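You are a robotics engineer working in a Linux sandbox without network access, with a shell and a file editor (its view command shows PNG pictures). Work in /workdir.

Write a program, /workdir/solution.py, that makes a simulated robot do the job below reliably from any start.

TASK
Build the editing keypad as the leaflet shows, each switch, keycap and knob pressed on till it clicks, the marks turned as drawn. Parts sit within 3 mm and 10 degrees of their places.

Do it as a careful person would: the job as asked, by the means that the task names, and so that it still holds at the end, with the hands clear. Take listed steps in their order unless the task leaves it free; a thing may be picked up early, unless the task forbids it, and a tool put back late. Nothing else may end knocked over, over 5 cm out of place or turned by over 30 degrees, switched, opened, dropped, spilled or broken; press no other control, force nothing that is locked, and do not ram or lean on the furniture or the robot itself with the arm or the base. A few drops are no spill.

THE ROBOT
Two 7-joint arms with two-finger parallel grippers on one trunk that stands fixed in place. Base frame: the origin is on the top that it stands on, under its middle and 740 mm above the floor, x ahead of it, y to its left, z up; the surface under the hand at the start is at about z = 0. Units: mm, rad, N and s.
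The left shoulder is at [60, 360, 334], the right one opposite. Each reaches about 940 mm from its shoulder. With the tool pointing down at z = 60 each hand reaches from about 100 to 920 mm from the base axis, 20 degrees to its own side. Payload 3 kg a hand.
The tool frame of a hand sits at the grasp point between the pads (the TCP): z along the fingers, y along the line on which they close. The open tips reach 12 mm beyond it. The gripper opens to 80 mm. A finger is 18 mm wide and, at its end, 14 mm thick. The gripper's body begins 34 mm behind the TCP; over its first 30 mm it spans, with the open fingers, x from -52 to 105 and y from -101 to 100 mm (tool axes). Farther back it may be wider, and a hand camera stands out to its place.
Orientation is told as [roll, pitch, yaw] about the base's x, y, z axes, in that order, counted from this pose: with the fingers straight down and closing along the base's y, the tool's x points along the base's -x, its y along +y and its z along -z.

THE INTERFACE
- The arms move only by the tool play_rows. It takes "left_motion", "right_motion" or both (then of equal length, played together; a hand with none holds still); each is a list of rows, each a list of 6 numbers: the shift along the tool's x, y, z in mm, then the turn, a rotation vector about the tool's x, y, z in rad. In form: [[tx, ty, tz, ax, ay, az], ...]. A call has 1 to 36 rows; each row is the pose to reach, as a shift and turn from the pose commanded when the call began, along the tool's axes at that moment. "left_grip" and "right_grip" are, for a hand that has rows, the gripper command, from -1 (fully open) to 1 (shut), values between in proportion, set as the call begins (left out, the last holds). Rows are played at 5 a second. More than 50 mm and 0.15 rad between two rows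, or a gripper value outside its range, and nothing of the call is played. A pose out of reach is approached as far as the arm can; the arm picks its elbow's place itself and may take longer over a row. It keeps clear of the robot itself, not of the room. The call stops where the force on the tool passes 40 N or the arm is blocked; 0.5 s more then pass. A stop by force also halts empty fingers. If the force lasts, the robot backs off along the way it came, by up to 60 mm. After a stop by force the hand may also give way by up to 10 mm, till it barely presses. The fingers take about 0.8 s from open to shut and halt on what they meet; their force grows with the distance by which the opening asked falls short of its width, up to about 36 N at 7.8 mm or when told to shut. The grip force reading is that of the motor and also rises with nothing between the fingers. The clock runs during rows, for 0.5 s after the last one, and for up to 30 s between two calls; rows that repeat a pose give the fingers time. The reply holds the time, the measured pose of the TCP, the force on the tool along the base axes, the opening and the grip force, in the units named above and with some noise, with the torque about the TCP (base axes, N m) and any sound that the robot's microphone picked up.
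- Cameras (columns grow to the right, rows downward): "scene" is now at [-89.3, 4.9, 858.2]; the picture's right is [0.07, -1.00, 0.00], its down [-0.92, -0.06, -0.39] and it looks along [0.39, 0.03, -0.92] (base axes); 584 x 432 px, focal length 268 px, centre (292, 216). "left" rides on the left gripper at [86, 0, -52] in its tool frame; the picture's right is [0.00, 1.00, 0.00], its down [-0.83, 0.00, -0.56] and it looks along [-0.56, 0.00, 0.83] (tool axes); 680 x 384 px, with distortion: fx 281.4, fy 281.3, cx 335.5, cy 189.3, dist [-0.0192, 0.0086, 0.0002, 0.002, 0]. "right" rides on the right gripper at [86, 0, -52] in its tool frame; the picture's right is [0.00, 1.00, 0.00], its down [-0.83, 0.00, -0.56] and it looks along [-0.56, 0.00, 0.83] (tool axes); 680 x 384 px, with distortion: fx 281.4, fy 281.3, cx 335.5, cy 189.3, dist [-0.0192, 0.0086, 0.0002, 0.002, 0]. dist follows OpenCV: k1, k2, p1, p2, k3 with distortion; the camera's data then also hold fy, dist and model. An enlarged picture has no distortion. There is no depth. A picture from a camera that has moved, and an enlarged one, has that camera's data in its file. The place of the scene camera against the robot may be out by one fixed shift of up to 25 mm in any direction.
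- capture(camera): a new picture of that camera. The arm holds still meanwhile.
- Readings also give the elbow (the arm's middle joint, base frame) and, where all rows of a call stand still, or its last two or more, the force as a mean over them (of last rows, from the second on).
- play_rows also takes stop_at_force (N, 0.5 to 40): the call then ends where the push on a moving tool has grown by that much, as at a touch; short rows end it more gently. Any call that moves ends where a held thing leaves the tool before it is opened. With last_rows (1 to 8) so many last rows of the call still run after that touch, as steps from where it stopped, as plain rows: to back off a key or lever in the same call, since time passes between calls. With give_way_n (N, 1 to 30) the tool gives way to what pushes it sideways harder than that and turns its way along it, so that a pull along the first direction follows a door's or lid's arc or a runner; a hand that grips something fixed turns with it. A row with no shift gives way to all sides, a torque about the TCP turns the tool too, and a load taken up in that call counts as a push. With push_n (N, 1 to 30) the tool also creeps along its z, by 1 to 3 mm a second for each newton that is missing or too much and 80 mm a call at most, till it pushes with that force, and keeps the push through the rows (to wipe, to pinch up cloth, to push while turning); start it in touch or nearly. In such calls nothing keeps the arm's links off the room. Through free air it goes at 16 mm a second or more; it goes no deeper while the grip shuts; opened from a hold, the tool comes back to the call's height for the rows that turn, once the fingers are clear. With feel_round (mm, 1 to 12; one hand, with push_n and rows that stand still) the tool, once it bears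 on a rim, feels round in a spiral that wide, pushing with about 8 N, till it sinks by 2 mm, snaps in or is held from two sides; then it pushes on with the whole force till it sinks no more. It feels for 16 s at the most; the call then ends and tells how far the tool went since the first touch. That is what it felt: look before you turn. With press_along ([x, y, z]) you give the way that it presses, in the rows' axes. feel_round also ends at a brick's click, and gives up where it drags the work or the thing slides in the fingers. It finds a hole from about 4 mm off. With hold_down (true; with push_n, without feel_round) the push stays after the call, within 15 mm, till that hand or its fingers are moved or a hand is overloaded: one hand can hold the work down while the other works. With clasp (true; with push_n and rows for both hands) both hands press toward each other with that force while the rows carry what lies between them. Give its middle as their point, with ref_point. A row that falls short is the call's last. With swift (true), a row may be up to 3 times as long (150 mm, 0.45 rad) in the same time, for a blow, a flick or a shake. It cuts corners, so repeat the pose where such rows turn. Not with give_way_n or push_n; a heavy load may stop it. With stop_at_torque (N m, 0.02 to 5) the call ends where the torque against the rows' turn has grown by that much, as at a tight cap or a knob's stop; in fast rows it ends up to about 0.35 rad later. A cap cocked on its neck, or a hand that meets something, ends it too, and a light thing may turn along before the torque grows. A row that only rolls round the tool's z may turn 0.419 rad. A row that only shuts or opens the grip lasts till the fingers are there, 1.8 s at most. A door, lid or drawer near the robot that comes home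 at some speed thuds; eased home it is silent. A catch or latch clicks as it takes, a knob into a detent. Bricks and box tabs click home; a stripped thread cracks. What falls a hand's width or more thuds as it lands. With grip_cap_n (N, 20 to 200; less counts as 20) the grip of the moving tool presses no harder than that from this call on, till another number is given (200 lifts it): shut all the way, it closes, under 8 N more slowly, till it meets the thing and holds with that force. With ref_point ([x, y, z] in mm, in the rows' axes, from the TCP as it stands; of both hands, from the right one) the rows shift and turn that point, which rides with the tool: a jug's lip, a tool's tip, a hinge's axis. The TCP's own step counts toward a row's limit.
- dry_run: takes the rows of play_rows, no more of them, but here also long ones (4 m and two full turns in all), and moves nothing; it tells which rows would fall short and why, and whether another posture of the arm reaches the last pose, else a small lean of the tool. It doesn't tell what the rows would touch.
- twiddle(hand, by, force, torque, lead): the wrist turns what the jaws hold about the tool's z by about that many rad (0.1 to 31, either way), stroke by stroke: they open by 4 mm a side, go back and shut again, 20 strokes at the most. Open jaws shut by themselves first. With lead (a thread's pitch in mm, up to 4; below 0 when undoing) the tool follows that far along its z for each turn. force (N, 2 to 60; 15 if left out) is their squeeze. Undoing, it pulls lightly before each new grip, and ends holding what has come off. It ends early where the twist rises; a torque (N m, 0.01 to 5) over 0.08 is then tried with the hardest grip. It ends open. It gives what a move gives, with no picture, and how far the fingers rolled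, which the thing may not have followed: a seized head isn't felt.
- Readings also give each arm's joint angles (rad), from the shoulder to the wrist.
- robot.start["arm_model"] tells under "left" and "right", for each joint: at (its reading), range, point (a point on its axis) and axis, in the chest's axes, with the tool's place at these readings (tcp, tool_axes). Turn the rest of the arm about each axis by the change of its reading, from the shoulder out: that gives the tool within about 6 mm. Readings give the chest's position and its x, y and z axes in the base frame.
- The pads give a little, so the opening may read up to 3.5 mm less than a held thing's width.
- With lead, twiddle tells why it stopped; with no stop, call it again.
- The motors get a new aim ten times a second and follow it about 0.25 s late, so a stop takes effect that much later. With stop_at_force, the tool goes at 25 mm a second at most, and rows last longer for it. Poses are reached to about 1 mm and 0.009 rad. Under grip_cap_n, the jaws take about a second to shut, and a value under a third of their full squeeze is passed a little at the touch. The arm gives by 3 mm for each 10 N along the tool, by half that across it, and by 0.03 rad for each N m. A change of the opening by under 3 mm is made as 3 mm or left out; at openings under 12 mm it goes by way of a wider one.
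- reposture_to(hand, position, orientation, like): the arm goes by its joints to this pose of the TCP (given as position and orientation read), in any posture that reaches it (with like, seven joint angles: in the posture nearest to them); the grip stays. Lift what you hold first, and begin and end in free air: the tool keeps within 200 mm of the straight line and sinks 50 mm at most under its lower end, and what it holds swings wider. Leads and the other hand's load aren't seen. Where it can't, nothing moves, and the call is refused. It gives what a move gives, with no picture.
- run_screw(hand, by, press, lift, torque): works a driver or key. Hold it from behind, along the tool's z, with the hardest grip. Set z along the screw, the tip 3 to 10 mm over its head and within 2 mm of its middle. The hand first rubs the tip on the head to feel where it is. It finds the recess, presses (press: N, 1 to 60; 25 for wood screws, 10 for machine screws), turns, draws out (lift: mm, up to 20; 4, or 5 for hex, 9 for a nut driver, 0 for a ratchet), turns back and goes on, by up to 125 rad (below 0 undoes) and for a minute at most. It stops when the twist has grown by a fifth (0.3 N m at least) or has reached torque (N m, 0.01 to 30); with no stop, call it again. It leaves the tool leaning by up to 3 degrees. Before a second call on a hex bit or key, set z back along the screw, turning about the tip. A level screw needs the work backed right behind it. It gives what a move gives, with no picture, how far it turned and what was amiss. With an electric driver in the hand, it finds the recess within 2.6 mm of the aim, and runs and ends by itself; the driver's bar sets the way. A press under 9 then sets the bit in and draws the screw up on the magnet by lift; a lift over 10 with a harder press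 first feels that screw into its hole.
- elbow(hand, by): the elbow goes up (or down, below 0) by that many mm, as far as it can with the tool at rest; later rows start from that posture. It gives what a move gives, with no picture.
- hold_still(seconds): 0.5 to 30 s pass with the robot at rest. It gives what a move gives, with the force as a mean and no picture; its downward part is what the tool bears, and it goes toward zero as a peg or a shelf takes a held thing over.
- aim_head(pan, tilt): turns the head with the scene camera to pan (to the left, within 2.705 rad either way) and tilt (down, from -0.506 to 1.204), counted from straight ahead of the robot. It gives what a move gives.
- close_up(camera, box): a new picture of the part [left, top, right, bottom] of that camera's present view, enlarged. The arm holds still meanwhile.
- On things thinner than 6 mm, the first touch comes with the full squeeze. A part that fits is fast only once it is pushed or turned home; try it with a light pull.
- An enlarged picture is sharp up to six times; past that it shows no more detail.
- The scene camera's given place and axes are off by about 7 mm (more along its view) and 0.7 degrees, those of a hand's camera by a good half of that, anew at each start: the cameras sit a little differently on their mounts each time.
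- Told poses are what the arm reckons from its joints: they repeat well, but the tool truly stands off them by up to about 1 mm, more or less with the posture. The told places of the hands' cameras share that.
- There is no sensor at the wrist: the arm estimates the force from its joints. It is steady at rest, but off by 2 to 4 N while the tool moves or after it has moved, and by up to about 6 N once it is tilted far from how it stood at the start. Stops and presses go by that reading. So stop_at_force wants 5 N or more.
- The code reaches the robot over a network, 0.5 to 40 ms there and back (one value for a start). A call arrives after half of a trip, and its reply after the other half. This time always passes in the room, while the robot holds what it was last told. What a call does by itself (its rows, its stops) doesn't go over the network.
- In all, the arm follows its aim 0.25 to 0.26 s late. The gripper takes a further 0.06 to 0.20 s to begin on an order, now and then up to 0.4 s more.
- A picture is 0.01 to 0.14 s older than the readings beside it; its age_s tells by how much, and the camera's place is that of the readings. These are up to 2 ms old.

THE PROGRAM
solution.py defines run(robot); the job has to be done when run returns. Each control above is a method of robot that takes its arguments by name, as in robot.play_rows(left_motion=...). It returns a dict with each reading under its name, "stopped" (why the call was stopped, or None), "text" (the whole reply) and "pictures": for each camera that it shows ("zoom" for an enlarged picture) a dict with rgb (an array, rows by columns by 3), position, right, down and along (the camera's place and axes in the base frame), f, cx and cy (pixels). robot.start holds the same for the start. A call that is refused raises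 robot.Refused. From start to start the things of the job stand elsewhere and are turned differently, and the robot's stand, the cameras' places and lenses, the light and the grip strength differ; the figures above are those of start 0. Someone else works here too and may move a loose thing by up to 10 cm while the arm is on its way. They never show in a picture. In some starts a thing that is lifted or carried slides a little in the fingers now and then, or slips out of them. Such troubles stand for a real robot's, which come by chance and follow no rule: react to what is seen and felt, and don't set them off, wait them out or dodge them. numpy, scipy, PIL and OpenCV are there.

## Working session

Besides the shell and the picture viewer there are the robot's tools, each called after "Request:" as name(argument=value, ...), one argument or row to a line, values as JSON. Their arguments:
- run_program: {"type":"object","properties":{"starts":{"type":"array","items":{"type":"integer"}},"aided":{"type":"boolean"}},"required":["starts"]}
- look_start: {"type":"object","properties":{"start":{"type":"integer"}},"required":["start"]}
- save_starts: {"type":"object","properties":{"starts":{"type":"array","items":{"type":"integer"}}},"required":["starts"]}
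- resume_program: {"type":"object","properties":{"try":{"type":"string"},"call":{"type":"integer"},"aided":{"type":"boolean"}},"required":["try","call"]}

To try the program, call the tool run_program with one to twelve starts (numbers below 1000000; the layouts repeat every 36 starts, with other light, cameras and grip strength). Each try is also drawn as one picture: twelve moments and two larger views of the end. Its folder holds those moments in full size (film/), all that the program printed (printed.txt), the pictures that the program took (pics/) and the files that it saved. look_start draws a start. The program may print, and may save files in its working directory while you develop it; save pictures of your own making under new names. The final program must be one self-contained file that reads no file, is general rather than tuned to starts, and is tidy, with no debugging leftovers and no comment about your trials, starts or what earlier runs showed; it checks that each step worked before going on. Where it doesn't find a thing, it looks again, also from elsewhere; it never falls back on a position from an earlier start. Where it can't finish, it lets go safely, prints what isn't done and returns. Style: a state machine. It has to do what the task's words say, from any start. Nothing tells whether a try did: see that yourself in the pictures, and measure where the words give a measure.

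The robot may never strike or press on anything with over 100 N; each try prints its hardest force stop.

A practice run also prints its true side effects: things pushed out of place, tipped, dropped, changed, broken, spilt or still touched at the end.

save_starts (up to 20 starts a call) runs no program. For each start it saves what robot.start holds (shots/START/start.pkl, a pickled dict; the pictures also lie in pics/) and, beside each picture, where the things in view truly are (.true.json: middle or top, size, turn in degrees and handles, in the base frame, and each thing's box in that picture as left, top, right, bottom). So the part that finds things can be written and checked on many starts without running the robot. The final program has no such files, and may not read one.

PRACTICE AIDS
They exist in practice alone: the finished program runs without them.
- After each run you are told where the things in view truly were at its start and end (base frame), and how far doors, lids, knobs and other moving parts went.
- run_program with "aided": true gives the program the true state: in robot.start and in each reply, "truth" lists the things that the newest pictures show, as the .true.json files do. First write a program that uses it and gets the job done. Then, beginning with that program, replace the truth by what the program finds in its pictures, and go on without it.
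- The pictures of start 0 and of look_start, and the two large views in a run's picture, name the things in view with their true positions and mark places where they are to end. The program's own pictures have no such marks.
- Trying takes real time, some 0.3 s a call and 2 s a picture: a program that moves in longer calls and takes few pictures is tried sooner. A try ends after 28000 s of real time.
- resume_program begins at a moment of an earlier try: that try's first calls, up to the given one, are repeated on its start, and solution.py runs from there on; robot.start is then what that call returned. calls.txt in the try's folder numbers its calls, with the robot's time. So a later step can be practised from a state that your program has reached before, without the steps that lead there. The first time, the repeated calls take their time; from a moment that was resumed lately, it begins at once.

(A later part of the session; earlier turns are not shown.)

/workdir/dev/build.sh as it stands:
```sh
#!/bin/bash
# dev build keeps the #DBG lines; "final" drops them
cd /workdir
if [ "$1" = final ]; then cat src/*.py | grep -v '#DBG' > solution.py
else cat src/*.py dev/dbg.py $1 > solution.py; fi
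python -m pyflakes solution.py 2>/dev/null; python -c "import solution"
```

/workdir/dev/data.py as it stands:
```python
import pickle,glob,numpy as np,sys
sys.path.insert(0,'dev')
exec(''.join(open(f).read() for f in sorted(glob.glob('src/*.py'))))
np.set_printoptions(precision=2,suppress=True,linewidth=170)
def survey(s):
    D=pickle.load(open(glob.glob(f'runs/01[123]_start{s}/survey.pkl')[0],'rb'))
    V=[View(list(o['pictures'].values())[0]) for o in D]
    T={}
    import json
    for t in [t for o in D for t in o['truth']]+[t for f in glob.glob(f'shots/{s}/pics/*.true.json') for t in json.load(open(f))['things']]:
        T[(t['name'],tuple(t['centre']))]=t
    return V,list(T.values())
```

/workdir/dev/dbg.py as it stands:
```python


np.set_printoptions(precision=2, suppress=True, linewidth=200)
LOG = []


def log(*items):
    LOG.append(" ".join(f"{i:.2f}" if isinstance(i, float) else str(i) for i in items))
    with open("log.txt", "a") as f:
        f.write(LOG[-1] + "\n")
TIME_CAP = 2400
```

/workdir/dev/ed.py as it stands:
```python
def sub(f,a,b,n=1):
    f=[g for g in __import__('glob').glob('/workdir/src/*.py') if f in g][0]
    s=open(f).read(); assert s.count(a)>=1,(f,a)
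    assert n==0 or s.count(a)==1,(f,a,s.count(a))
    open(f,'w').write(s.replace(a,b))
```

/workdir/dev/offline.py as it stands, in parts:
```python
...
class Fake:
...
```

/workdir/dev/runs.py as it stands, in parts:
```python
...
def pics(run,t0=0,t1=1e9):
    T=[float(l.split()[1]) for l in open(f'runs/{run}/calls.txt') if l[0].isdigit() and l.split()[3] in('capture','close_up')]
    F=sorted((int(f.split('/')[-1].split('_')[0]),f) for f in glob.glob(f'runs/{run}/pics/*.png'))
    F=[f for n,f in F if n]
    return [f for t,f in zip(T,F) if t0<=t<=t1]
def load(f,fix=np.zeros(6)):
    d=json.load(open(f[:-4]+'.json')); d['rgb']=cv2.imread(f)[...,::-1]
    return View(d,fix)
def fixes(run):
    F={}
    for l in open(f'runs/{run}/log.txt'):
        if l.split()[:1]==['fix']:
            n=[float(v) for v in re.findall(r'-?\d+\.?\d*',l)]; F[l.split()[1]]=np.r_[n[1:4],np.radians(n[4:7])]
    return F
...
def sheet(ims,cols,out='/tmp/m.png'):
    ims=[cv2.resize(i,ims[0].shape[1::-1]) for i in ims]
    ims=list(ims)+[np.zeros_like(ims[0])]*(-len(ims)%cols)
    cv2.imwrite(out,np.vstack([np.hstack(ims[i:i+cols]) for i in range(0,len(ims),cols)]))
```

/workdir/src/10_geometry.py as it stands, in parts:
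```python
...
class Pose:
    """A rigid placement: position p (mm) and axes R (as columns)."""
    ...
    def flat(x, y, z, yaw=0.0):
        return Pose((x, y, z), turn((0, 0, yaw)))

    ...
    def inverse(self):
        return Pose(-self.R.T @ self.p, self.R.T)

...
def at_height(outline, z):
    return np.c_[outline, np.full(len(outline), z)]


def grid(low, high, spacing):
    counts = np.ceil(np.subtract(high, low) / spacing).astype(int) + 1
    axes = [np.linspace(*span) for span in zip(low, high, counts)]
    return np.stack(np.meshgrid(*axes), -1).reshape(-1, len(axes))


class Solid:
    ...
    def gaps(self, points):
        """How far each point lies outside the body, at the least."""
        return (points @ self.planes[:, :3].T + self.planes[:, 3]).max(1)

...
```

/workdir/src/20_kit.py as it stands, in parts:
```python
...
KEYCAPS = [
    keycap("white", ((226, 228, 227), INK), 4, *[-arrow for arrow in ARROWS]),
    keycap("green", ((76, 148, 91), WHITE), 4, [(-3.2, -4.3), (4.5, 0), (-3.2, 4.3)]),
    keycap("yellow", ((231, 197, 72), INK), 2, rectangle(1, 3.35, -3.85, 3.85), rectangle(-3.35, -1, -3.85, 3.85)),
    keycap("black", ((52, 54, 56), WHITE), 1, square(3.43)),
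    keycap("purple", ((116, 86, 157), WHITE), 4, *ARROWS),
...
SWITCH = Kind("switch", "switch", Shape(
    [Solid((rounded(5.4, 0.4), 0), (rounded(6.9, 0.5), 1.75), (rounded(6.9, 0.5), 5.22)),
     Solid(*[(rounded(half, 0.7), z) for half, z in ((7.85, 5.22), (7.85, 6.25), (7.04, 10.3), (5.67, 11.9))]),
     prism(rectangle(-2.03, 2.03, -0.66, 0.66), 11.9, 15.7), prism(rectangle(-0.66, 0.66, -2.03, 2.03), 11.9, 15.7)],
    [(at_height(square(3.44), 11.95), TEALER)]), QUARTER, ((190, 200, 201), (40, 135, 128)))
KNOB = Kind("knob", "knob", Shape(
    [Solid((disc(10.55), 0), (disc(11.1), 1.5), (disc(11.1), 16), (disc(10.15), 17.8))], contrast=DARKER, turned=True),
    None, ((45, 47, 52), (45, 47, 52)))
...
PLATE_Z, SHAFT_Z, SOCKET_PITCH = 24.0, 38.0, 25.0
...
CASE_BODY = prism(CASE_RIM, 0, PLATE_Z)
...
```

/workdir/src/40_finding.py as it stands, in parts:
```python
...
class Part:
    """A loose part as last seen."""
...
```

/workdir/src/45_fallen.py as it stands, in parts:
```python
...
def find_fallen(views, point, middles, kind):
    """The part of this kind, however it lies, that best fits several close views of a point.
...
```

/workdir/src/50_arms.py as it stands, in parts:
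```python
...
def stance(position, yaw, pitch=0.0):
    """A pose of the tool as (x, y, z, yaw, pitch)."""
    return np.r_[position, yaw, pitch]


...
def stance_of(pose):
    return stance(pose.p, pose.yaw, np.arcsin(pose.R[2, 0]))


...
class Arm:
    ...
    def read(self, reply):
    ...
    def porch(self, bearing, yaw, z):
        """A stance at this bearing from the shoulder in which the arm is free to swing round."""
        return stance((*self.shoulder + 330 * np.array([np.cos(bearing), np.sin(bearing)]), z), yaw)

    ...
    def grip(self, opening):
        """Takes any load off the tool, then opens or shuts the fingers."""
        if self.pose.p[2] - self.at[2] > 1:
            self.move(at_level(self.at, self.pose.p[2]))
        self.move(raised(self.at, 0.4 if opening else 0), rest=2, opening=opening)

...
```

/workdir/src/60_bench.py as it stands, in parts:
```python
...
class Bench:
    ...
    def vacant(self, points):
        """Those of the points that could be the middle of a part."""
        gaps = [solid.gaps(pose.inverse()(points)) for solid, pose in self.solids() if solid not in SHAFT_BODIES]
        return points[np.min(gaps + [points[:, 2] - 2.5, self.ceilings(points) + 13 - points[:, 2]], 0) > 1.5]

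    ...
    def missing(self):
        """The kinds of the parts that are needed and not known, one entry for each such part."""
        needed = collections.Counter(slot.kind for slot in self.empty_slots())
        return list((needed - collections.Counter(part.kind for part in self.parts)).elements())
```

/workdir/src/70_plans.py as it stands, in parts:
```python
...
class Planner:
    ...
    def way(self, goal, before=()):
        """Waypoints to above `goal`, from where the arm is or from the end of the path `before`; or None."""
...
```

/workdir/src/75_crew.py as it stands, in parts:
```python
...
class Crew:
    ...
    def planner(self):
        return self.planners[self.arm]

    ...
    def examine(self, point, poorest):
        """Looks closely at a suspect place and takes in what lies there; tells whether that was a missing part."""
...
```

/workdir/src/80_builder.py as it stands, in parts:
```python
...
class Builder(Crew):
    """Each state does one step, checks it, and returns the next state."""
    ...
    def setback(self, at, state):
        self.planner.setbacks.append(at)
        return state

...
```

```bash
cd /workdir && cat src/45_fallen.py; python dev/brief.py 'runs/039_start259' | cut -c1-1500; grep -n "FORCED\|examined\|JOB\|gripped\|^search\|^survey" runs/039_start259/log.txt | sed 's/np.float64//g; s/array//g' | cut -c1-210 | tail -62
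```

```text
# ---------------------------------------------------------------- finding fallen parts

def edge_field(image, faint):
    """For each pixel, how clear an edge it lies on, and that times the cosine and sine of twice the edge's angle.
    Edges with the slope `faint` count half."""
    logs = cv2.GaussianBlur(np.log(image + 20), (0, 0), 0.8)
    dx, dy = (cv2.Sobel(logs, -1, *way, scale=0.125) for way in ((1, 0), (0, 1)))
    field = np.stack([dx * dx + dy * dy, dx * dx - dy * dy, 2 * dx * dy], -1).sum(2)
    return field / (field[..., :1] + faint ** 2)


class Oddness:
    """Where a view shows edges of all directions close together that none of the known (solid, pose) pairs,
    grown by `slack` mm, accounts for."""

    DENSITY = 1.2

    def __init__(self, view, centre, half, known, slack):
        self.view, self.centre = view, centre
        image, seen = view.flatten(Pose(centre), half, self.DENSITY)
        self.middle = (np.array(seen.shape) - 1) / 2
        y, x = (np.indices(seen.shape).reshape(2, -1) - self.middle[:, None]) / self.DENSITY
        covered = view.hidden(view.along_rays(centre + np.c_[x, y, 0 * x], 0), known + view.screens, slack)
        field = edge_field(image, 0.12) * (seen & ~covered.reshape(seen.shape))[..., None]
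        field = cv2.GaussianBlur(field, (0, 0), 7 * self.DENSITY, borderType=cv2.BORDER_CONSTANT)
        self.map = field[..., 0] - np.hypot(field[..., 1], field[..., 2])

    def at(self, points):
        offsets = (self.view.along_rays(points, self.centre[2]) - self.centre)[:, 1::-1]
        return ndimage.map_coordinates(self.map, (offsets * self.DENSITY + self.middle).T, order=1)


def attitudes(turned):
    """Rotations that cover, to about 10 degrees, all the ways in which a part can lie."""
    heights = np.linspace(1, -1, 160)
    spins = [0] if turned else np.arange(6) * QUARTER / 6
    return [Rotation.from_euler("ZYZ", (2.4 * k, np.arccos(z), spin)).as_matrix()
            for k, z in enumerate(heights) for spin in spins]


class Silhouettes:
    """Scores, in one view, the outlines of a shape at many small shifts from a point."""

    DENSITY, SPAN, HALF = 1.5, 18, 42

    def __init__(self, view, point, shifts):
        ray = point - view.camera.p
        self.distance = np.linalg.norm(ray)
        across = np.cross(view.camera.R[:, 1], ray)
        across /= np.linalg.norm(across)
        self.plane = Pose(point, np.c_[across, np.cross(ray, across) / self.distance, ray / self.distance])
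        image, seen = view.flatten(self.plane, self.HALF / self.DENSITY, self.DENSITY)
        field = edge_field(image, 0.045)[..., 1:] * seen[..., None]
        self.windows = np.lib.stride_tricks.sliding_window_view(field, (2 * self.SPAN + 1,) * 2, (0, 1))
        self.moves = np.clip(np.round(self.project(shifts)).astype(int) + self.SPAN, 0, 2 * self.SPAN)

    def project(self, offsets):
        local = offsets @ self.plane.R
        return self.DENSITY * local[:, :2] / (1 + local[:, 2:] / self.distance)

    def scores(self, clouds):
        """For each shift, how well the outlines of these clouds of points (counted from the point) lie on edges."""
        total, length = 0.0, 0.0
        for cloud in clouds:
            hull = cv2.convexHull(self.project(cloud).astype(np.float32))[:, 0] @ (1, 1j)
            hull = np.r_[hull, hull[0]]
            run = np.r_[0, np.cumsum(np.abs(np.diff(hull)))]
            outline = np.interp(np.linspace(0, run[-1], int(run[-1] / 3) + 2), run, hull)
            sides, middles = np.diff(outline), (outline[1:] + outline[:-1]) / 2
            doubled = -sides ** 2 / np.abs(sides)
            columns, rows = np.round([middles.real, middles.imag]).astype(int) + self.HALF - self.SPAN
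            total += np.tensordot(np.c_[doubled.real, doubled.imag].astype(np.float32), self.windows[rows, columns])
            length += run[-1]
        return total[self.moves[:, 1], self.moves[:, 0]] / length


def find_fallen(views, point, middles, kind):
    """The part of this kind, however it lies, that best fits several close views of a point.
    Its middle is at one of `middles`."""
    shape, shifts = kind.blank, middles - point
    judges, guesses = [Silhouettes(view, point, shifts) for view in views], []
    for axes in attitudes(shape.turned):
        clouds = [(solid.points - kind.middle) @ axes.T for solid in shape.solids]
        scores = sum(judge.scores(clouds) for judge in judges)
        guesses.append((scores.max(), Pose(point + shifts[scores.argmax()] - axes @ kind.middle, axes)))
    parts = []
    for _, guess in sorted(guesses, key=lambda guess: -guess[0])[:16]:
        pose, edges = fit(views, shape, guess, np.array([3, 3, 3, 0.3, 0.3, 0.3]), (1.8, 1.2, 0.8, 0.5))
        parts.append(Part(kind, pose, np.mean([edge.support(pose) for edge in edges] or [0])))
    return oriented(max(parts, key=lambda part: part.score), views)
== runs/039_start259
 <find_case> <survey> <search> S <search> S S E[sw z22.0 t33 0.38;sw z15.8 t20 0.45]
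183 x57 r case(204,197)>Non <slide> z1.1 w49.8
216 x24 r case(250,168)>Non <slide> z-0.4 w49.8
264 x12 l swit(228,560,-0.3)>Non z-0.2 w14.7
335 x20 r swit(310,40)>s1 z-0.4 w14.7 <FORCED> <DROP> <search> S S E[sw z24.1 t0 0.84;sw z24.1 t0 0.84]
399 x10 r swit(322,179)>Non z-0.0 w14.7
424 r swit(261,69)>s1 z-0.2 w14.7 h-0.8,-0.4/1.0 T2.9 H-0.5* a0.6/0.8
452 r swit(461,168,-0.5)>Non z-0.4 w14.7
479 r swit(398,6)>s2 z-0.4 w14.7 h-0.4,-0.1/1.0 T2.9 H-0.1* a0.9/0.8
511 l swit(247,502,-0.3)>Non z-0.0 w14.7
554 r swit(311,40)>s3 z0.4 w14.7 h-0.3,-0.4/1.0 T3.4 H-0.0* a0.2/0.8
591 l swit(273,461,-0.3)>Non z0.3 w14.7
635 r swit(311,40)>s4 z0.3 w14.7 h-0.6,-0.3/1.0 T3.5 H-0.3* a0.4/0.8
673 l swit(155,459,0.8)>Non z-0.0 w15.0
712 r swit(259,65)>s5 z-0.1 w14.7 h-0.0,-0.4/1.0 T2.8 H-0.1* a0.2/0.8
749 x4 l swit(315,485)>Non z0.1 w14.7
791 r swit(262,70)>s6 z0.2 w14.7 h-0.5,-0.3/1.0 T3.1 H-0.2* a0.3/0.8
830 l swit(463,399)>Non z-0.5 w14.7
862 r swit(331,41)>s7 z-0.1 w14.7 <FORCED> <DROP> <search> S S E[sw z5.3 t53 0.44] E[sw z1.1 t119 0.5] S E[sw z21.1 t115 0.34;sw z25.4 t54 0.42] E[sw z3.5 t62 0.4;sw z34.1 t122 0.4] E[sw z38.0 t88 0.29;sw z22.0 t67 0.29] E[sw z14.6 t24 0.42]
1033 x56 r swit(338,91,-0.5)>Non z0.0 w0.0 <lose> <search> S <search> S S E[sw z-4.3 t58 0.54] S E[sw z-3.0 t22 0.46] E[sw z22.3 t117 0.33;sw z30.7 t175 0.28] E[sw z8 t87 0.34;sw z35.7 t155 0.45] E[sw z5.3 t63 0.4] E[sw z18.0 t115 0.29;sw z14.4 t97 0.37] S E[kn z-8.9 t60 0.05] S E[kn z-11.9 t57 0.17] S S S S S S S S S S S E[sw z5.3 t58 0.64] E[sw z8 t141 0.49] S S S E[sw z-7.5 t60 0.29] S S E[sw z8 t140 0.4] S S S E[sw z-1.7 t150 0.3] E[sw z1.9 t154 0.33] E[sw z5.1 t162 0.46] S S S S S <ASTRAY> S S S E[sw z-3.8 t39 0.3] E[sw z1.0 t170 0.36] S E[sw z-1.6 t171 0.31] E[sw z2.0 t115 0.49] <search> S S E[sw z-2.3 t130 0.39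] S E[sw z-1.4 t113 0.33;sw z25.3 t49 0.25] E[sw z-3.1 t115 0.36] E[sw z12.2 t133 0.33] E[sw z29.2 t63 0.23;sw z16.4 t25 0.28] E[sw z27.1 t167 0.33;sw z35.4 t146 0.27] S E[kn z0.2 t2 0.75]
2099 x199 l swit(338,83,-0.5)>Non z-0.5 w0.0 <lose> <search> <ASTRAY> S
2144 x35 l knob(318,97,-0.5)>Non z-0.4 w21.3 <search> S E[sw z5.4 t171 0.54;kn z0.7 t89 0.8]
2192 x10 l knob(299,27,0.8)>Non z0.3 w21.3 <search> S
2233 l swit(368,-26)>Non z0.0 w14.7 <search> S E[sw z5.7 t167 0.05] S E[sw z4 t69 0.09] S E[sw z31.7 t149 0.27;sw z18.9 t113 0.22] E[sw z-6.3 t86 0.34] E[sw z-1.9 t112 0.34;sw z25.9 t55 0.27] E[sw z3.2 t79 0.36] E[sw z-8.0 t80 0.38] S <ASTRAY> E[sw z-5.3 t36 0.01] E[sw z-2.7 t150 0.03] E[sw z-3.5 t116 0.06] E[sw z-2.7 t79 0.2] end 2484.10
499:search 889.00
516:      examined [332.5 141.2   8. ] [326.5 123.2   8. ] [('switch', ([319.51, 131.97,  14.89]), (5.3), 53, (0.44))]
530:      examined [332.5  85.2   8. ] [335.5  82.2   5. ] [('switch', ([329.29,  87.31,  10.68]), (1.1), 119, (0.5))]
551:      examined [250.83 282.45  34.  ] [250.83 282.45  34.  ] [('switch', ([239.02, 270.69,  28.78]), (21.1), 115, (0.34)), ('switch', ([257.64, 290.72,  35.  ]), (25.4), 54, (0.42))]
565:      examined [322.83 152.61  34.  ] [322.83 152.61  34.  ] [('switch', ([320.14, 133.89,  12.64]), (3.5), 62, (0.4)), ('switch', ([332.35, 160.45,  43.28]), (34.1), 122, (0.4))]
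579:      examined [266.83 333.6   34.  ] [266.83 333.6   34.  ] [('switch', ([286.64, 334.39,  47.09]), (38.0), 88, (0.29)), ('switch', ([259.66, 329.23,  31.98]), (22.0), 67, (0.29))]
583:      examined [242.83 274.58   8.  ] [263.83 253.58  26.  ] [('switch', ([273.37, 259.53,  24.33]), (14.6), 24, (0.42))]
587:  JOB right switch [338.07  90.81  21.08  -0.28  -0.5 ] -> None [311.62  45.94  21.08   1.3   -0.5 ] 1
591:    gripped 0.02 0.00
594:search 1061.30
610:search 1077.70
627:      examined [316.16  92.52   8.  ] [334.16  86.52   8.  ] [('switch', ([329.97,  90.73,   6.94]), (-4.3), 58, (0.54))]
651:      examined [334.72 149.1    8.  ] [322.72 128.1    5.  ] [('switch', ([320.14, 135.13,   6.35]), (-3.0), 22, (0.46))]
665:      examined [330.72 229.1   34.  ] [330.72 229.1   34.  ] [('switch', ([357.76, 246.86,  30.41]), (22.3), 117, (0.33)), ('switch', ([325.18, 228.87,  38.71]), (30.7), 175, (0.28))]
679:      examined [322.72 153.1   34.  ] [322.72 153.1   34.  ] [('switch', ([321.49, 131.75,  13.09]), (4.8), 87, (0.34)), ('switch', ([329.08, 160.96,  43.69]), (35.7), 155, (0.45))]
688:      examined [242.72 281.1    8.  ] [233.72 278.1    8.  ] [('switch', ([242.4 , 268.75,  16.59]), (5.3), 63, (0.4))]
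715:      examined [250.72 285.1   34.  ] [250.72 285.1   34.  ] [('switch', ([239.58, 269.83,  27.42]), (18.0), 115, (0.29)), ('switch', ([255.71, 291.62,  24.94]), (14.4), 97, (0.37))]
722:      examined [511.21 700.28   8.  ] [499.21 700.28  11.  ] [('knob', ([504.4 , 708.42,   4.67]), (-8.9), 60, (0.05))]
729:      examined [316. 452.   8.] [322. 452.   5.] [('knob', ([317.84, 446.92,   1.8 ]), (-11.9), 57, (0.17))]
743:      examined [-52.  -6.   8.] [-67.  -6.  11.] [('switch', ([-61.09,  -2.84,  16.26]), (5.3), 58, (0.64))]
750:      examined [ 40. -22.   8.] [ 19. -10.  14.] [('switch', ([10.32, -5.85, 14.66]), (6.8), 141, (0.49))]
761:      examined [ 68. 144.   8.] [ 83. 123.  14.] [('switch', ([ 76.76, 122.31,   3.26]), (-7.5), 60, (0.29))]
770:      examined [40. 24.  8.] [61. 18.  5.] [('switch', ([59.41, 26.33, 12.89]), (4.8), 140, (0.4))]
777:      examined [  8. 434.   8.] [ 29. 425.   8.] [('switch', ([ 26.62, 432.11,   6.11]), (-1.7), 150, (0.3))]
786:      examined [-32. 426.   8.] [-29. 429.  14.] [('switch', ([-39.15, 426.81,   9.9 ]), (1.9), 154, (0.33))]
789:      examined [ 52. 450.   8.] [ 52. 441.  11.] [('switch', ([ 49.88, 437.74,  13.26]), (5.1), 162, (0.46))]
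823:      examined [-80. 400.   8.] [-77. 400.   8.] [('switch', ([-78.2 , 405.  ,   6.73]), (-3.8), 39, (0.3))]
826:      examined [ -8. 424.   8.] [-26. 427.   8.] [('switch', ([-22.55, 430.16,   9.12]), (1.0), 170, (0.36))]
833:      examined [ -80. -396.    8.] [ -77. -399.    8.] [('switch', ([ -79.59, -404.89,    6.44]), (-1.6), 171, (0.31))]
836:      examined [ -32. -408.    8.] [ -26. -426.    8.] [('switch', ([ -16.8 , -435.17,   11.37]), (2.0), 115, (0.49))]
838:search 1937.20
866:      examined [336.16  96.52   8.  ] [336.16  96.52   5.  ] [('switch', ([326.24, 103.41,   6.32]), (-2.3), 130, (0.39))]
881:      examined [362.38 309.08  34.  ] [362.38 309.08  34.  ] [('switch', ([378.07, 300.45,   7.74]), (-1.4), 113, (0.33)), ('switch', ([372.41, 308.75,  36.48]), (25.3), 49, (0.25))]
895:      examined [370.38 309.08   8.  ] [373.38 309.08   5.  ] [('switch', ([378.65, 300.24,   5.37]), (-3.1), 115, (0.36))]
909:      examined [338.38 145.08   8.  ] [323.38 124.08  11.  ] [('switch', ([320.79, 121.24,  19.59]), (12.2), 133, (0.33))]
913:      examined [280.94 284.26  31.07] [280.94 284.26  31.07] [('switch', ([310.32, 276.95,  39.8 ]), (29.2), 63, (0.23)), ('switch', ([279.73, 284.05,  25.87]), (16.4), 25, (0.28))]
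927:      examined [318.38 161.08  34.  ] [318.38 161.08  34.  ] [('switch', ([334.67, 161.98,  35.26]), (27.1), 167, (0.33)), ('switch', ([327.42, 151.4 ,  43.09]), (35.4), 146, (0.27))]
944:      examined [309.17  92.14   8.  ] [312.17  89.14  11.  ] [('knob', ([316.36,  94.62,   9.4 ]), (0.2), 2, (0.75))]
946:  JOB left switch [337.58  83.38  21.08  -0.04  -0.5 ] -> None [327.85  32.13  21.08  -1.84  -0.5 ] 1
950:    gripped -0.48 0.00
953:search 2124.30
995:  JOB left knob [318.24  97.49  16.48   4.19  -0.5 ] -> None [298.28  33.75  18.13  -1.84   0.85] 1
999:    gripped -0.38 21.30
1006:search 2178.40
1022:      examined [299.04  33.2   12.27] [302.04  33.2    6.27] [('switch', ([303.41,  32.6 ,  13.46]), (5.4), 171, (0.54)), ('knob', ([300.05,  31.49,  11.96]), (0.7), 89, (0.8))]
1024:  JOB left knob [298.8   27.45  16.89   4.41   0.85] -> None [261.05  -6.26  15.99  -1.84  -0.5 ] 1
1028:    gripped 0.31 21.30
1034:search 2224.30
1038:  JOB left switch [367.68 -25.5   13.3    0.93   0.  ] -> None [318.94   6.14  13.3   -1.84   0.  ] 1
1043:    gripped 0.00 14.70
1049:search 2256.80
1065:      examined [321.51  10.97   7.77] [336.51  25.97   7.77] [('switch', ([330.89,  35.85,  13.81]), (5.7), 167, (0.05))]
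1080:      examined [ 321.51 -117.03    8.  ] [ 336.51 -105.03    5.  ] [('switch', ([ 330.36, -111.86,   15.3 ]), (4.4), 69, (0.09))]
1095:      examined [318.51 148.78  34.  ] [318.51 148.78  34.  ] [('switch', ([332.94, 160.56,  39.48]), (31.7), 149, (0.27)), ('switch', ([316.38, 146.84,  28.71]), (18.9), 113, (0.22))]
1109:      examined [334.51 124.78   8.  ] [331.51 142.78  14.  ] [('switch', ([325.74, 143.08,   2.53]), (-6.3), 86, (0.34))]
1123:      examined [362.51 308.78  34.  ] [362.51 308.78  34.  ] [('switch', ([377.55, 300.65,   7.61]), (-1.9), 112, (0.34)), ('switch', ([371.82, 309.  ,  37.23]), (25.9), 55, (0.27))]
1137:      examined [370.51 308.78   8.  ] [373.51 311.78   5.  ] [('switch', ([382.81, 312.62,  11.83]), (3.2), 79, (0.36))]
1151:      examined [338.51 144.78   8.  ] [323.51 129.78   5.  ] [('switch', ([324.42, 137.29,   0.75]), (-8.0), 80, (0.38))]
1164:      examined [515.19 728.15   8.  ] [536.19 722.15   5.  ] [('switch', ([545.37, 726.75,   4.88]), (-5.3), 36, (0.01))]
1168:      examined [507.23 704.26   8.  ] [498.23 704.26  11.  ] [('switch', ([500.23, 706.69,   5.1 ]), (-2.7), 150, (0.03))]
1177:      examined [547.   728.15   8.  ] [568.   725.15   8.  ] [('switch', ([577.13, 729.84,   5.74]), (-3.5), 116, (0.06))]
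1181:      examined [322.1  443.91   8.  ] [325.1  449.91   5.  ] [('switch', ([320.32, 451.94,   7.04]), (-2.7), 79, (0.2))]
```

```bash
cd /workdir && cat dev/runs.py; sed -n 480,592p runs/039_start259/log.txt | grep -v '^ *x ' | sed 's/np.float64//g; s/np.float32//g; s/array//g' | cut -c1-260
```

```text
exec(open('/workdir/dev/data.py').read())
import json,re
def log(*a): pass
def pics(run,t0=0,t1=1e9):
    T=[float(l.split()[1]) for l in open(f'runs/{run}/calls.txt') if l[0].isdigit() and l.split()[3] in('capture','close_up')]
    F=sorted((int(f.split('/')[-1].split('_')[0]),f) for f in glob.glob(f'runs/{run}/pics/*.png'))
    F=[f for n,f in F if n]
    return [f for t,f in zip(T,F) if t0<=t<=t1]
def load(f,fix=np.zeros(6)):
    d=json.load(open(f[:-4]+'.json')); d['rgb']=cv2.imread(f)[...,::-1]
    return View(d,fix)
def fixes(run):
    F={}
    for l in open(f'runs/{run}/log.txt'):
        if l.split()[:1]==['fix']:
            n=[float(v) for v in re.findall(r'-?\d+\.?\d*',l)]; F[l.split()[1]]=np.r_[n[1:4],np.radians(n[4:7])]
    return F
def overlay(view,shape,pose,crop=None,k=1):
    im=cv2.resize(view.image[...,::-1].astype(np.uint8),None,fx=k,fy=k,interpolation=cv2.INTER_CUBIC)
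    e=Edges(view,shape,pose)
    for p,m in zip(view.project(pose(e.points)),e.marked):
        cv2.circle(im,tuple(np.round(((p+.5)*k-.5)*16).astype(int)),14,(0,255,0) if m else (0,0,255),-1,cv2.LINE_AA,4)
    if crop:
        c=(view.project(pose((0,0,6)))+.5)*k; h=crop*view.scale(pose.p)*k
        im=cv2.resize(cv2.getRectSubPix(im,(int(2*h),int(2*h)),tuple(map(float,c))),(400,400),interpolation=cv2.INTER_AREA)
    return im
def sheet(ims,cols,out='/tmp/m.png'):
    ims=[cv2.resize(i,ims[0].shape[1::-1]) for i in ims]
    ims=list(ims)+[np.zeros_like(ims[0])]*(-len(ims)%cols)
    cv2.imwrite(out,np.vstack([np.hstack(ims[i:i+cols]) for i in range(0,len(ims),cols)]))
take 844.00
    creep [-0.11 -0.06 -0.5 ] [0.11 0.11 0.09]
    gripped -0.50 14.70
carry 849.70
set_down 855.10
    creep [-0.1 -0.1  0.1] [-0.   -0.17 -0.27]
    set down [330.25  39.78   7.85] [('switch', ([331.03,  40.88,   0.  ]))]
choose 862.30
  JOB right switch [331.03  40.88  15.8    1.32   0.  ] -> switch 7 [281.04 284.77  39.67   1.31   0.  ] 1
approach 873.20
    seen [ 0.43  1.09 -0.  ] 0.96
take 876.00
    creep [-0.06 -0.67 -0.2 ] [0.   0.   0.08]
    gripped -0.10 14.70
carry 881.50
    FORCED [312.5 129.2  68.5]
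mishap 887.20
    MISHAP 0.00 [312.5 129.2  68.4]
choose 889.00
search 889.00
    case [290.83 233.27  -0.26] -104.98 [-0.31 -0.39 -0.13]
    suspects []
    suspects [((0.2), 332, 141, 8), ((0.15), 332, 85, 8), ((0.11), 340, 169, 8), ((0.1), 364, 73, 8), ((0.08), 348, 193, 8), ((0.07), 372, 113, 8)]
      odd 0.118177146
      odd 0.0541288
      odd 0.09411282
      examined [332.5 141.2   8. ] [326.5 123.2   8. ] [('switch', ([319.51, 131.97,  14.89]), (5.3), 53, (0.44))]
      odd 0.11354865
      odd 0.25734222
      odd 0.24050325
      examined [332.5  85.2   8. ] [335.5  82.2   5. ] [('switch', ([329.29,  87.31,  10.68]), (1.1), 119, (0.5))]
    suspects [((0.18), 334, 144, 8), ((0.16), 250, 282, 34), ((0.15), 322, 152, 34), ((0.15), 266, 333, 34), ((0.15), 242, 274, 8), ((0.15), 342, 172, 8)]
      odd 0.02556167
      odd 0.15523386
      odd 0.08892579
      examined [250.83 282.45  34.  ] [250.83 282.45  34.  ] [('switch', ([239.02, 270.69,  28.78]), (21.1), 115, (0.34)), ('switch', ([257.64, 290.72,  35.  ]), (25.4), 54, (0.42))]
      odd 0.12233951
      odd 0.05032815
      odd 0.01670442
      examined [322.83 152.61  34.  ] [322.83 152.61  34.  ] [('switch', ([320.14, 133.89,  12.64]), (3.5), 62, (0.4)), ('switch', ([332.35, 160.45,  43.28]), (34.1), 122, (0.4))]
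      odd 0.0633586
      odd 0.017170127
      odd 0.030247308
      examined [266.83 333.6   34.  ] [266.83 333.6   34.  ] [('switch', ([286.64, 334.39,  47.09]), (38.0), 88, (0.29)), ('switch', ([259.66, 329.23,  31.98]), (22.0), 67, (0.29))]
      odd 0.0088933
      odd 0.011930602
      odd 0.014198536
      examined [242.83 274.58   8.  ] [263.83 253.58  26.  ] [('switch', ([273.37, 259.53,  24.33]), (14.6), 24, (0.42))]
    case [291.11 233.41   0.48] -105.25 [0.28 0.14 0.75]
    parts [('purpl', 63, 125), ('blue ', 380, 68), ('knob', 353, -40), ('orang', 203, -171), ('switc', 332, 92), ('knob', 317, 95), ('black', 353, 155), ('red k', 425, -45), ('green', 540, -71), ('pink ', 387, 113), ('white', 416, 184), ('yello', 391, 307), ('
choose 1032.70
  JOB right switch [338.07  90.81  21.08  -0.28  -0.5 ] -> None [311.62  45.94  21.08   1.3   -0.5 ] 1
approach 1050.00
take 1053.60
    creep [ 0.53 -0.01  0.12] [-0.2  -0.06 -0.06]
    gripped 0.02 0.00
lose 1061.30
```

```bash
cd /workdir && python - <<'E'
exec(open('/workdir/dev/runs.py').read())
run='039_start259'
F=fixes(run)
P=pics(run,889,935)
print(P)
ims=[]
for f in P:
    side='left' if 'left' in json.load(open(f[:-4]+'.json')).get('of','') else 'right'
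    d=json.load(open(f[:-4]+'.json'))
    ims.append(cv2.imread(f))
print(d.keys())
sheet(ims[-6:],2)
E
```

```text
['runs/039_start259/pics/862_zoom.png', 'runs/039_start259/pics/865_zoom.png', 'runs/039_start259/pics/868_zoom.png', 'runs/039_start259/pics/872_zoom.png', 'runs/039_start259/pics/885_zoom.png', 'runs/039_start259/pics/888_zoom.png', 'runs/039_start259/pics/891_zoom.png', 'runs/039_start259/pics/904_zoom.png', 'runs/039_start259/pics/907_zoom.png', 'runs/039_start259/pics/910_zoom.png', 'runs/039_start259/pics/918_zoom.png']
dict_keys(['position', 'right', 'down', 'along', 'f', 'cx', 'cy', 'age_s'])
```

View /tmp/m.png

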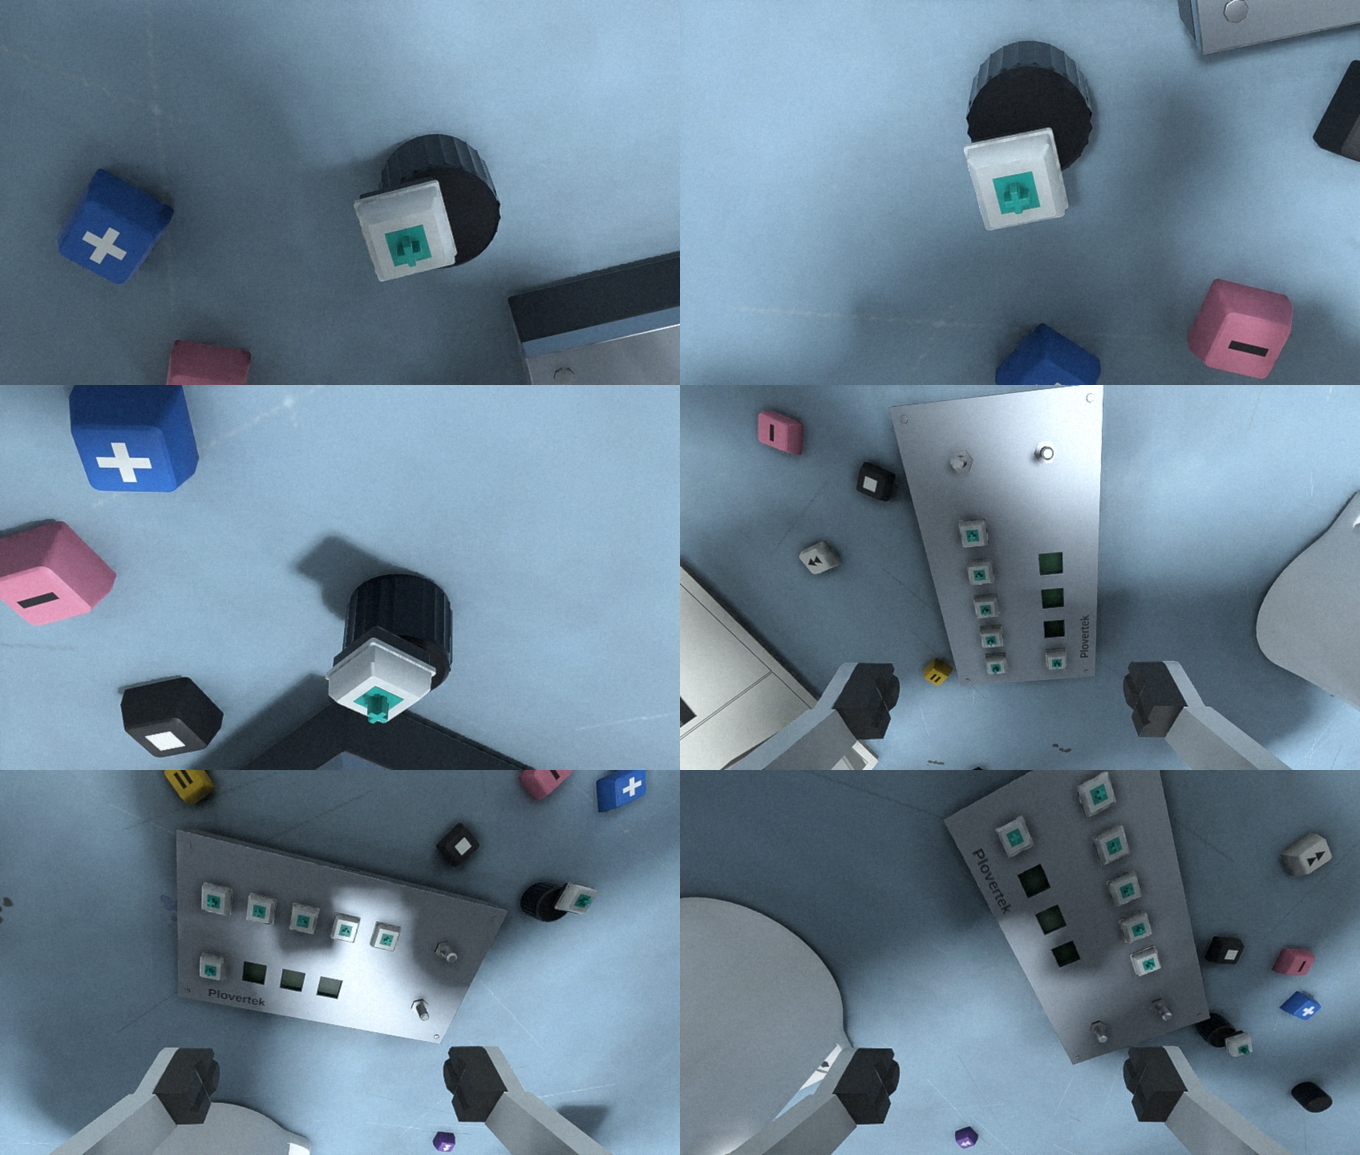

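```bash
cd /workdir && rm -rf /tmp/src_bak_039 && cp -r src /tmp/src_bak_039 && python - <<'E'
import sys
sys.path.insert(0,'dev')
from ed import sub
sub('60_','''        """How high the underside of a part can rest at each of these places."""
        return np.where(CASE_BODY.gaps(self.case.inverse()(at_height(points[:, :2], 1))) < 8, 46, 3)
''','''        """How high the underside of a part can rest at each of these places: on the keypad, a part or the table."""
        on_keypad = CASE_BODY.gaps(self.case.inverse()(at_height(points[:, :2], 1))) < 8
        on_part = np.any([np.linalg.norm((points - part.middle)[:, :2], axis=1) < 16 for part in self.parts], 0)
        return np.select([on_keypad, on_part], [46, 22], 3)
''')
sub('70_','''        paths = [[over], [np.r_[hub, start[3:]], np.r_[hub, goal[3:]], over],
                 [arm.porch(bearing, yaw, 150) for bearing, yaw in swing] + [over]]
''','''        paths = [[over], [np.r_[hub, start[3:]], np.r_[hub, goal[3:]], over],
                 [arm.porch(bearing, yaw, 150) for bearing, yaw in swing] + [over]]
        if max(abs(start[4]), abs(goal[4])) > 0.25:  # a hand that turns while it leans may flip its wrist over
            paths.insert(0, [stance(0.8 * one[:3] + 0.2 * other[:3], one[3])
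                             for one, other in ((start, over), (over, start))] + [over])
''')
sub('80_','''STANDARDS = ((0.15, 0.7), (0.08, 0.6), (0.04, 0.48))''','''STANDARDS = ((0.15, 0.61), (0.08, 0.54), (0.04, 0.47))''')
sub('80_','''(arm.slouches or not self.planner.way(job.goal)):''','''(job.slot and arm.slouches or not self.planner.way(job.goal)):''')
sub('80_','''        job.goal = next((goal for goal in goals if self.planner.way(goal)), job.grip.at)
        return self.carry
''','''        job.goal = next((goal for goal in goals if self.planner.way(goal)), job.grip.at)
        return self.setback(job.goal, self.carry) if job.goal is job.grip.at else self.carry
''')
sub('50_','''        if self.stopped or reply.get("heard"):''','''        if abs(self.joints[4]) > 2 and not getattr(self, "was_flipped", False): log("   FLIP", self.side, self.time, np.array(self.joints), stance_of(self.pose))  #DBG
        self.was_flipped = abs(self.joints[4]) > 2  #DBG
        if self.stopped or reply.get("heard"):''')
E
dev/build.sh; cat dev/offline.py | head -70
```

```text
exec(open('/workdir/dev/runs.py').read())
class Fake:
    Refused=Exception
    def __init__(s,n): s.start=pickle.load(open(f'shots/{n}/start.pkl','rb'))
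def world(s):
    V,T=survey(s); b=Builder(Fake(s)); B=b.bench
    B.leaflet,B.leaflet_margin=find_leaflet(V[0]),9.0
    for t in T:
        c=t['centre']; n=t['name']
        if 'leaflet' in n: continue
        k=SWITCH if 'switch' in n else KNOB if 'knob' in n else next((k for k in KEYCAPS if k.name in n),None)
        if k: B.parts.append(Part(k,Pose.flat(c[0],c[1],0,np.radians(t['yaw'])),1))
        else: tc=t
    g=[Pose.flat(*tc['centre'][:2],0,np.radians(tc['yaw'])+k*QUARTER) for k in range(4)]
    B.case=g[0]
    return b,tc
```

```bash
cd /workdir && cat > /tmp/t.py <<'E'
exec(open('/workdir/dev/offline.py').read())
def log(*a): print(*a)
run='039_start259'
F=fixes(run)
b=Builder(Fake(0)); B=b.bench
B.case=Pose.flat(290.83,233.27,0,np.radians(-104.98)); B.right_edge=-300
for s in B.slots[:6]: s.filled=True
B.parts=[Part(KNOB,Pose.flat(317,95,0,0),1)]+[Part(k,Pose.flat(x,y,0,0),1) for k,x,y in zip(KEYCAPS,[380,353,425,540,387,416,391,63,203],[68,155,-45,-71,113,184,307,125,-171])]+[Part(KNOB,Pose.flat(353,-40,0,0),1),Part(SWITCH,Pose.flat(0,-200,0,0),1),Part(SWITCH,Pose.flat(100,-200,0,0),1)]
views=[load(f'runs/{run}/pics/{n}_zoom.png',F['right']) for n in (885,888,891)]
for v in views: v.screens=[]
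b.views_of=lambda *a: iter(views)
print([k.name for k in B.missing()])
print(b.examine(np.array([332.5,85.2,8.]),0.61))
p=B.parts[0]; print(p.kind.name,p.middle,p.standing,p.bottom)
E
python /tmp/t.py 2>&1 | sed 's/np.float64//g'; grep -n "standing" -A3 src/40_finding.py | head -30
```

```text
['switch']
      odd 0.071482055
      odd 0.10926836
      odd 0.24594216
      examined [332.5  85.2   8. ] [332.5  85.2  11. ] [('switch', array([322.76,  89.75,  22.27]), (14.1), 165, (0.76))]
True
switch [322.76  89.75  22.27] False 14.135945143350495
15:        self.standing = bool(pose.R[2, 2] > 0.98 and self.bottom < 3)  # upright on the table
16-
17-
18-class MarkBank:
```

```bash
cd /workdir && python - <<'E'
import sys
sys.path.insert(0,'dev')
from ed import sub
sub('75_','''        parts, kinds = [], {kind.group: kind for kind in bench.missing()}.values()
        # What lies squarely on a slot hardly looks odd, as its outline is much like that of what is under it.
        for centre in [near[np.sum(odd, 0).argmax()]] + [point] * bool(point[2] > PLATE_Z):
            middles = bench.vacant(centre + grid((-9, -9, -9), (9, 9, 9), 1))
            parts += [find_fallen(views, centre, middles, kind) for kind in kinds if len(middles)]
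        log("      examined", point, centre, [''','''        parts = bench.candidates(views, near[np.sum(odd, 0).argmax()])
        if point[2] > PLATE_Z:  # what lies squarely on a slot hardly looks odd: its outline is like that of the slot
            parts += bench.candidates(views, point)
        for best in sorted((part for part in parts if 0.4 < part.score < 0.85), key=lambda part: part.score)[-1:]:
            parts += bench.candidates(views, best.middle)
        log("      examined", point, point, [''')
sub('60_','''    def supports(self, part):''','''    def candidates(self, views, centre):
        """For each missing sort of part, the one near `centre` that fits these close views best."""
        middles = self.vacant(centre + grid((-9, -9, -9), (9, 9, 9), 1))
        kinds = {kind.group: kind for kind in self.missing()}.values()
        return [find_fallen(views, centre, middles, kind) for kind in kinds if len(middles)]

    def supports(self, part):''')
E
dev/build.sh; time python /tmp/t.py 2>&1 | sed 's/np.float64//g'
```

```text
['switch']
      odd 0.071482055
      odd 0.10926836
      odd 0.24594216
      examined [332.5  85.2   8. ] [332.5  85.2   8. ] [('switch', array([322.76,  89.75,  22.27]), (14.1), 165, (0.76)), ('switch', array([322.33,  89.71,  25.62]), (17.6), 1, (0.83))]
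True
switch [322.33  89.71  25.62] False 17.617957257479887
real	0m4.029s
user	0m4.439s
sys	0m0.088s
```

```bash
cd /workdir && dev/build.sh dev/x_drop.py
```

```text
(no output)
```

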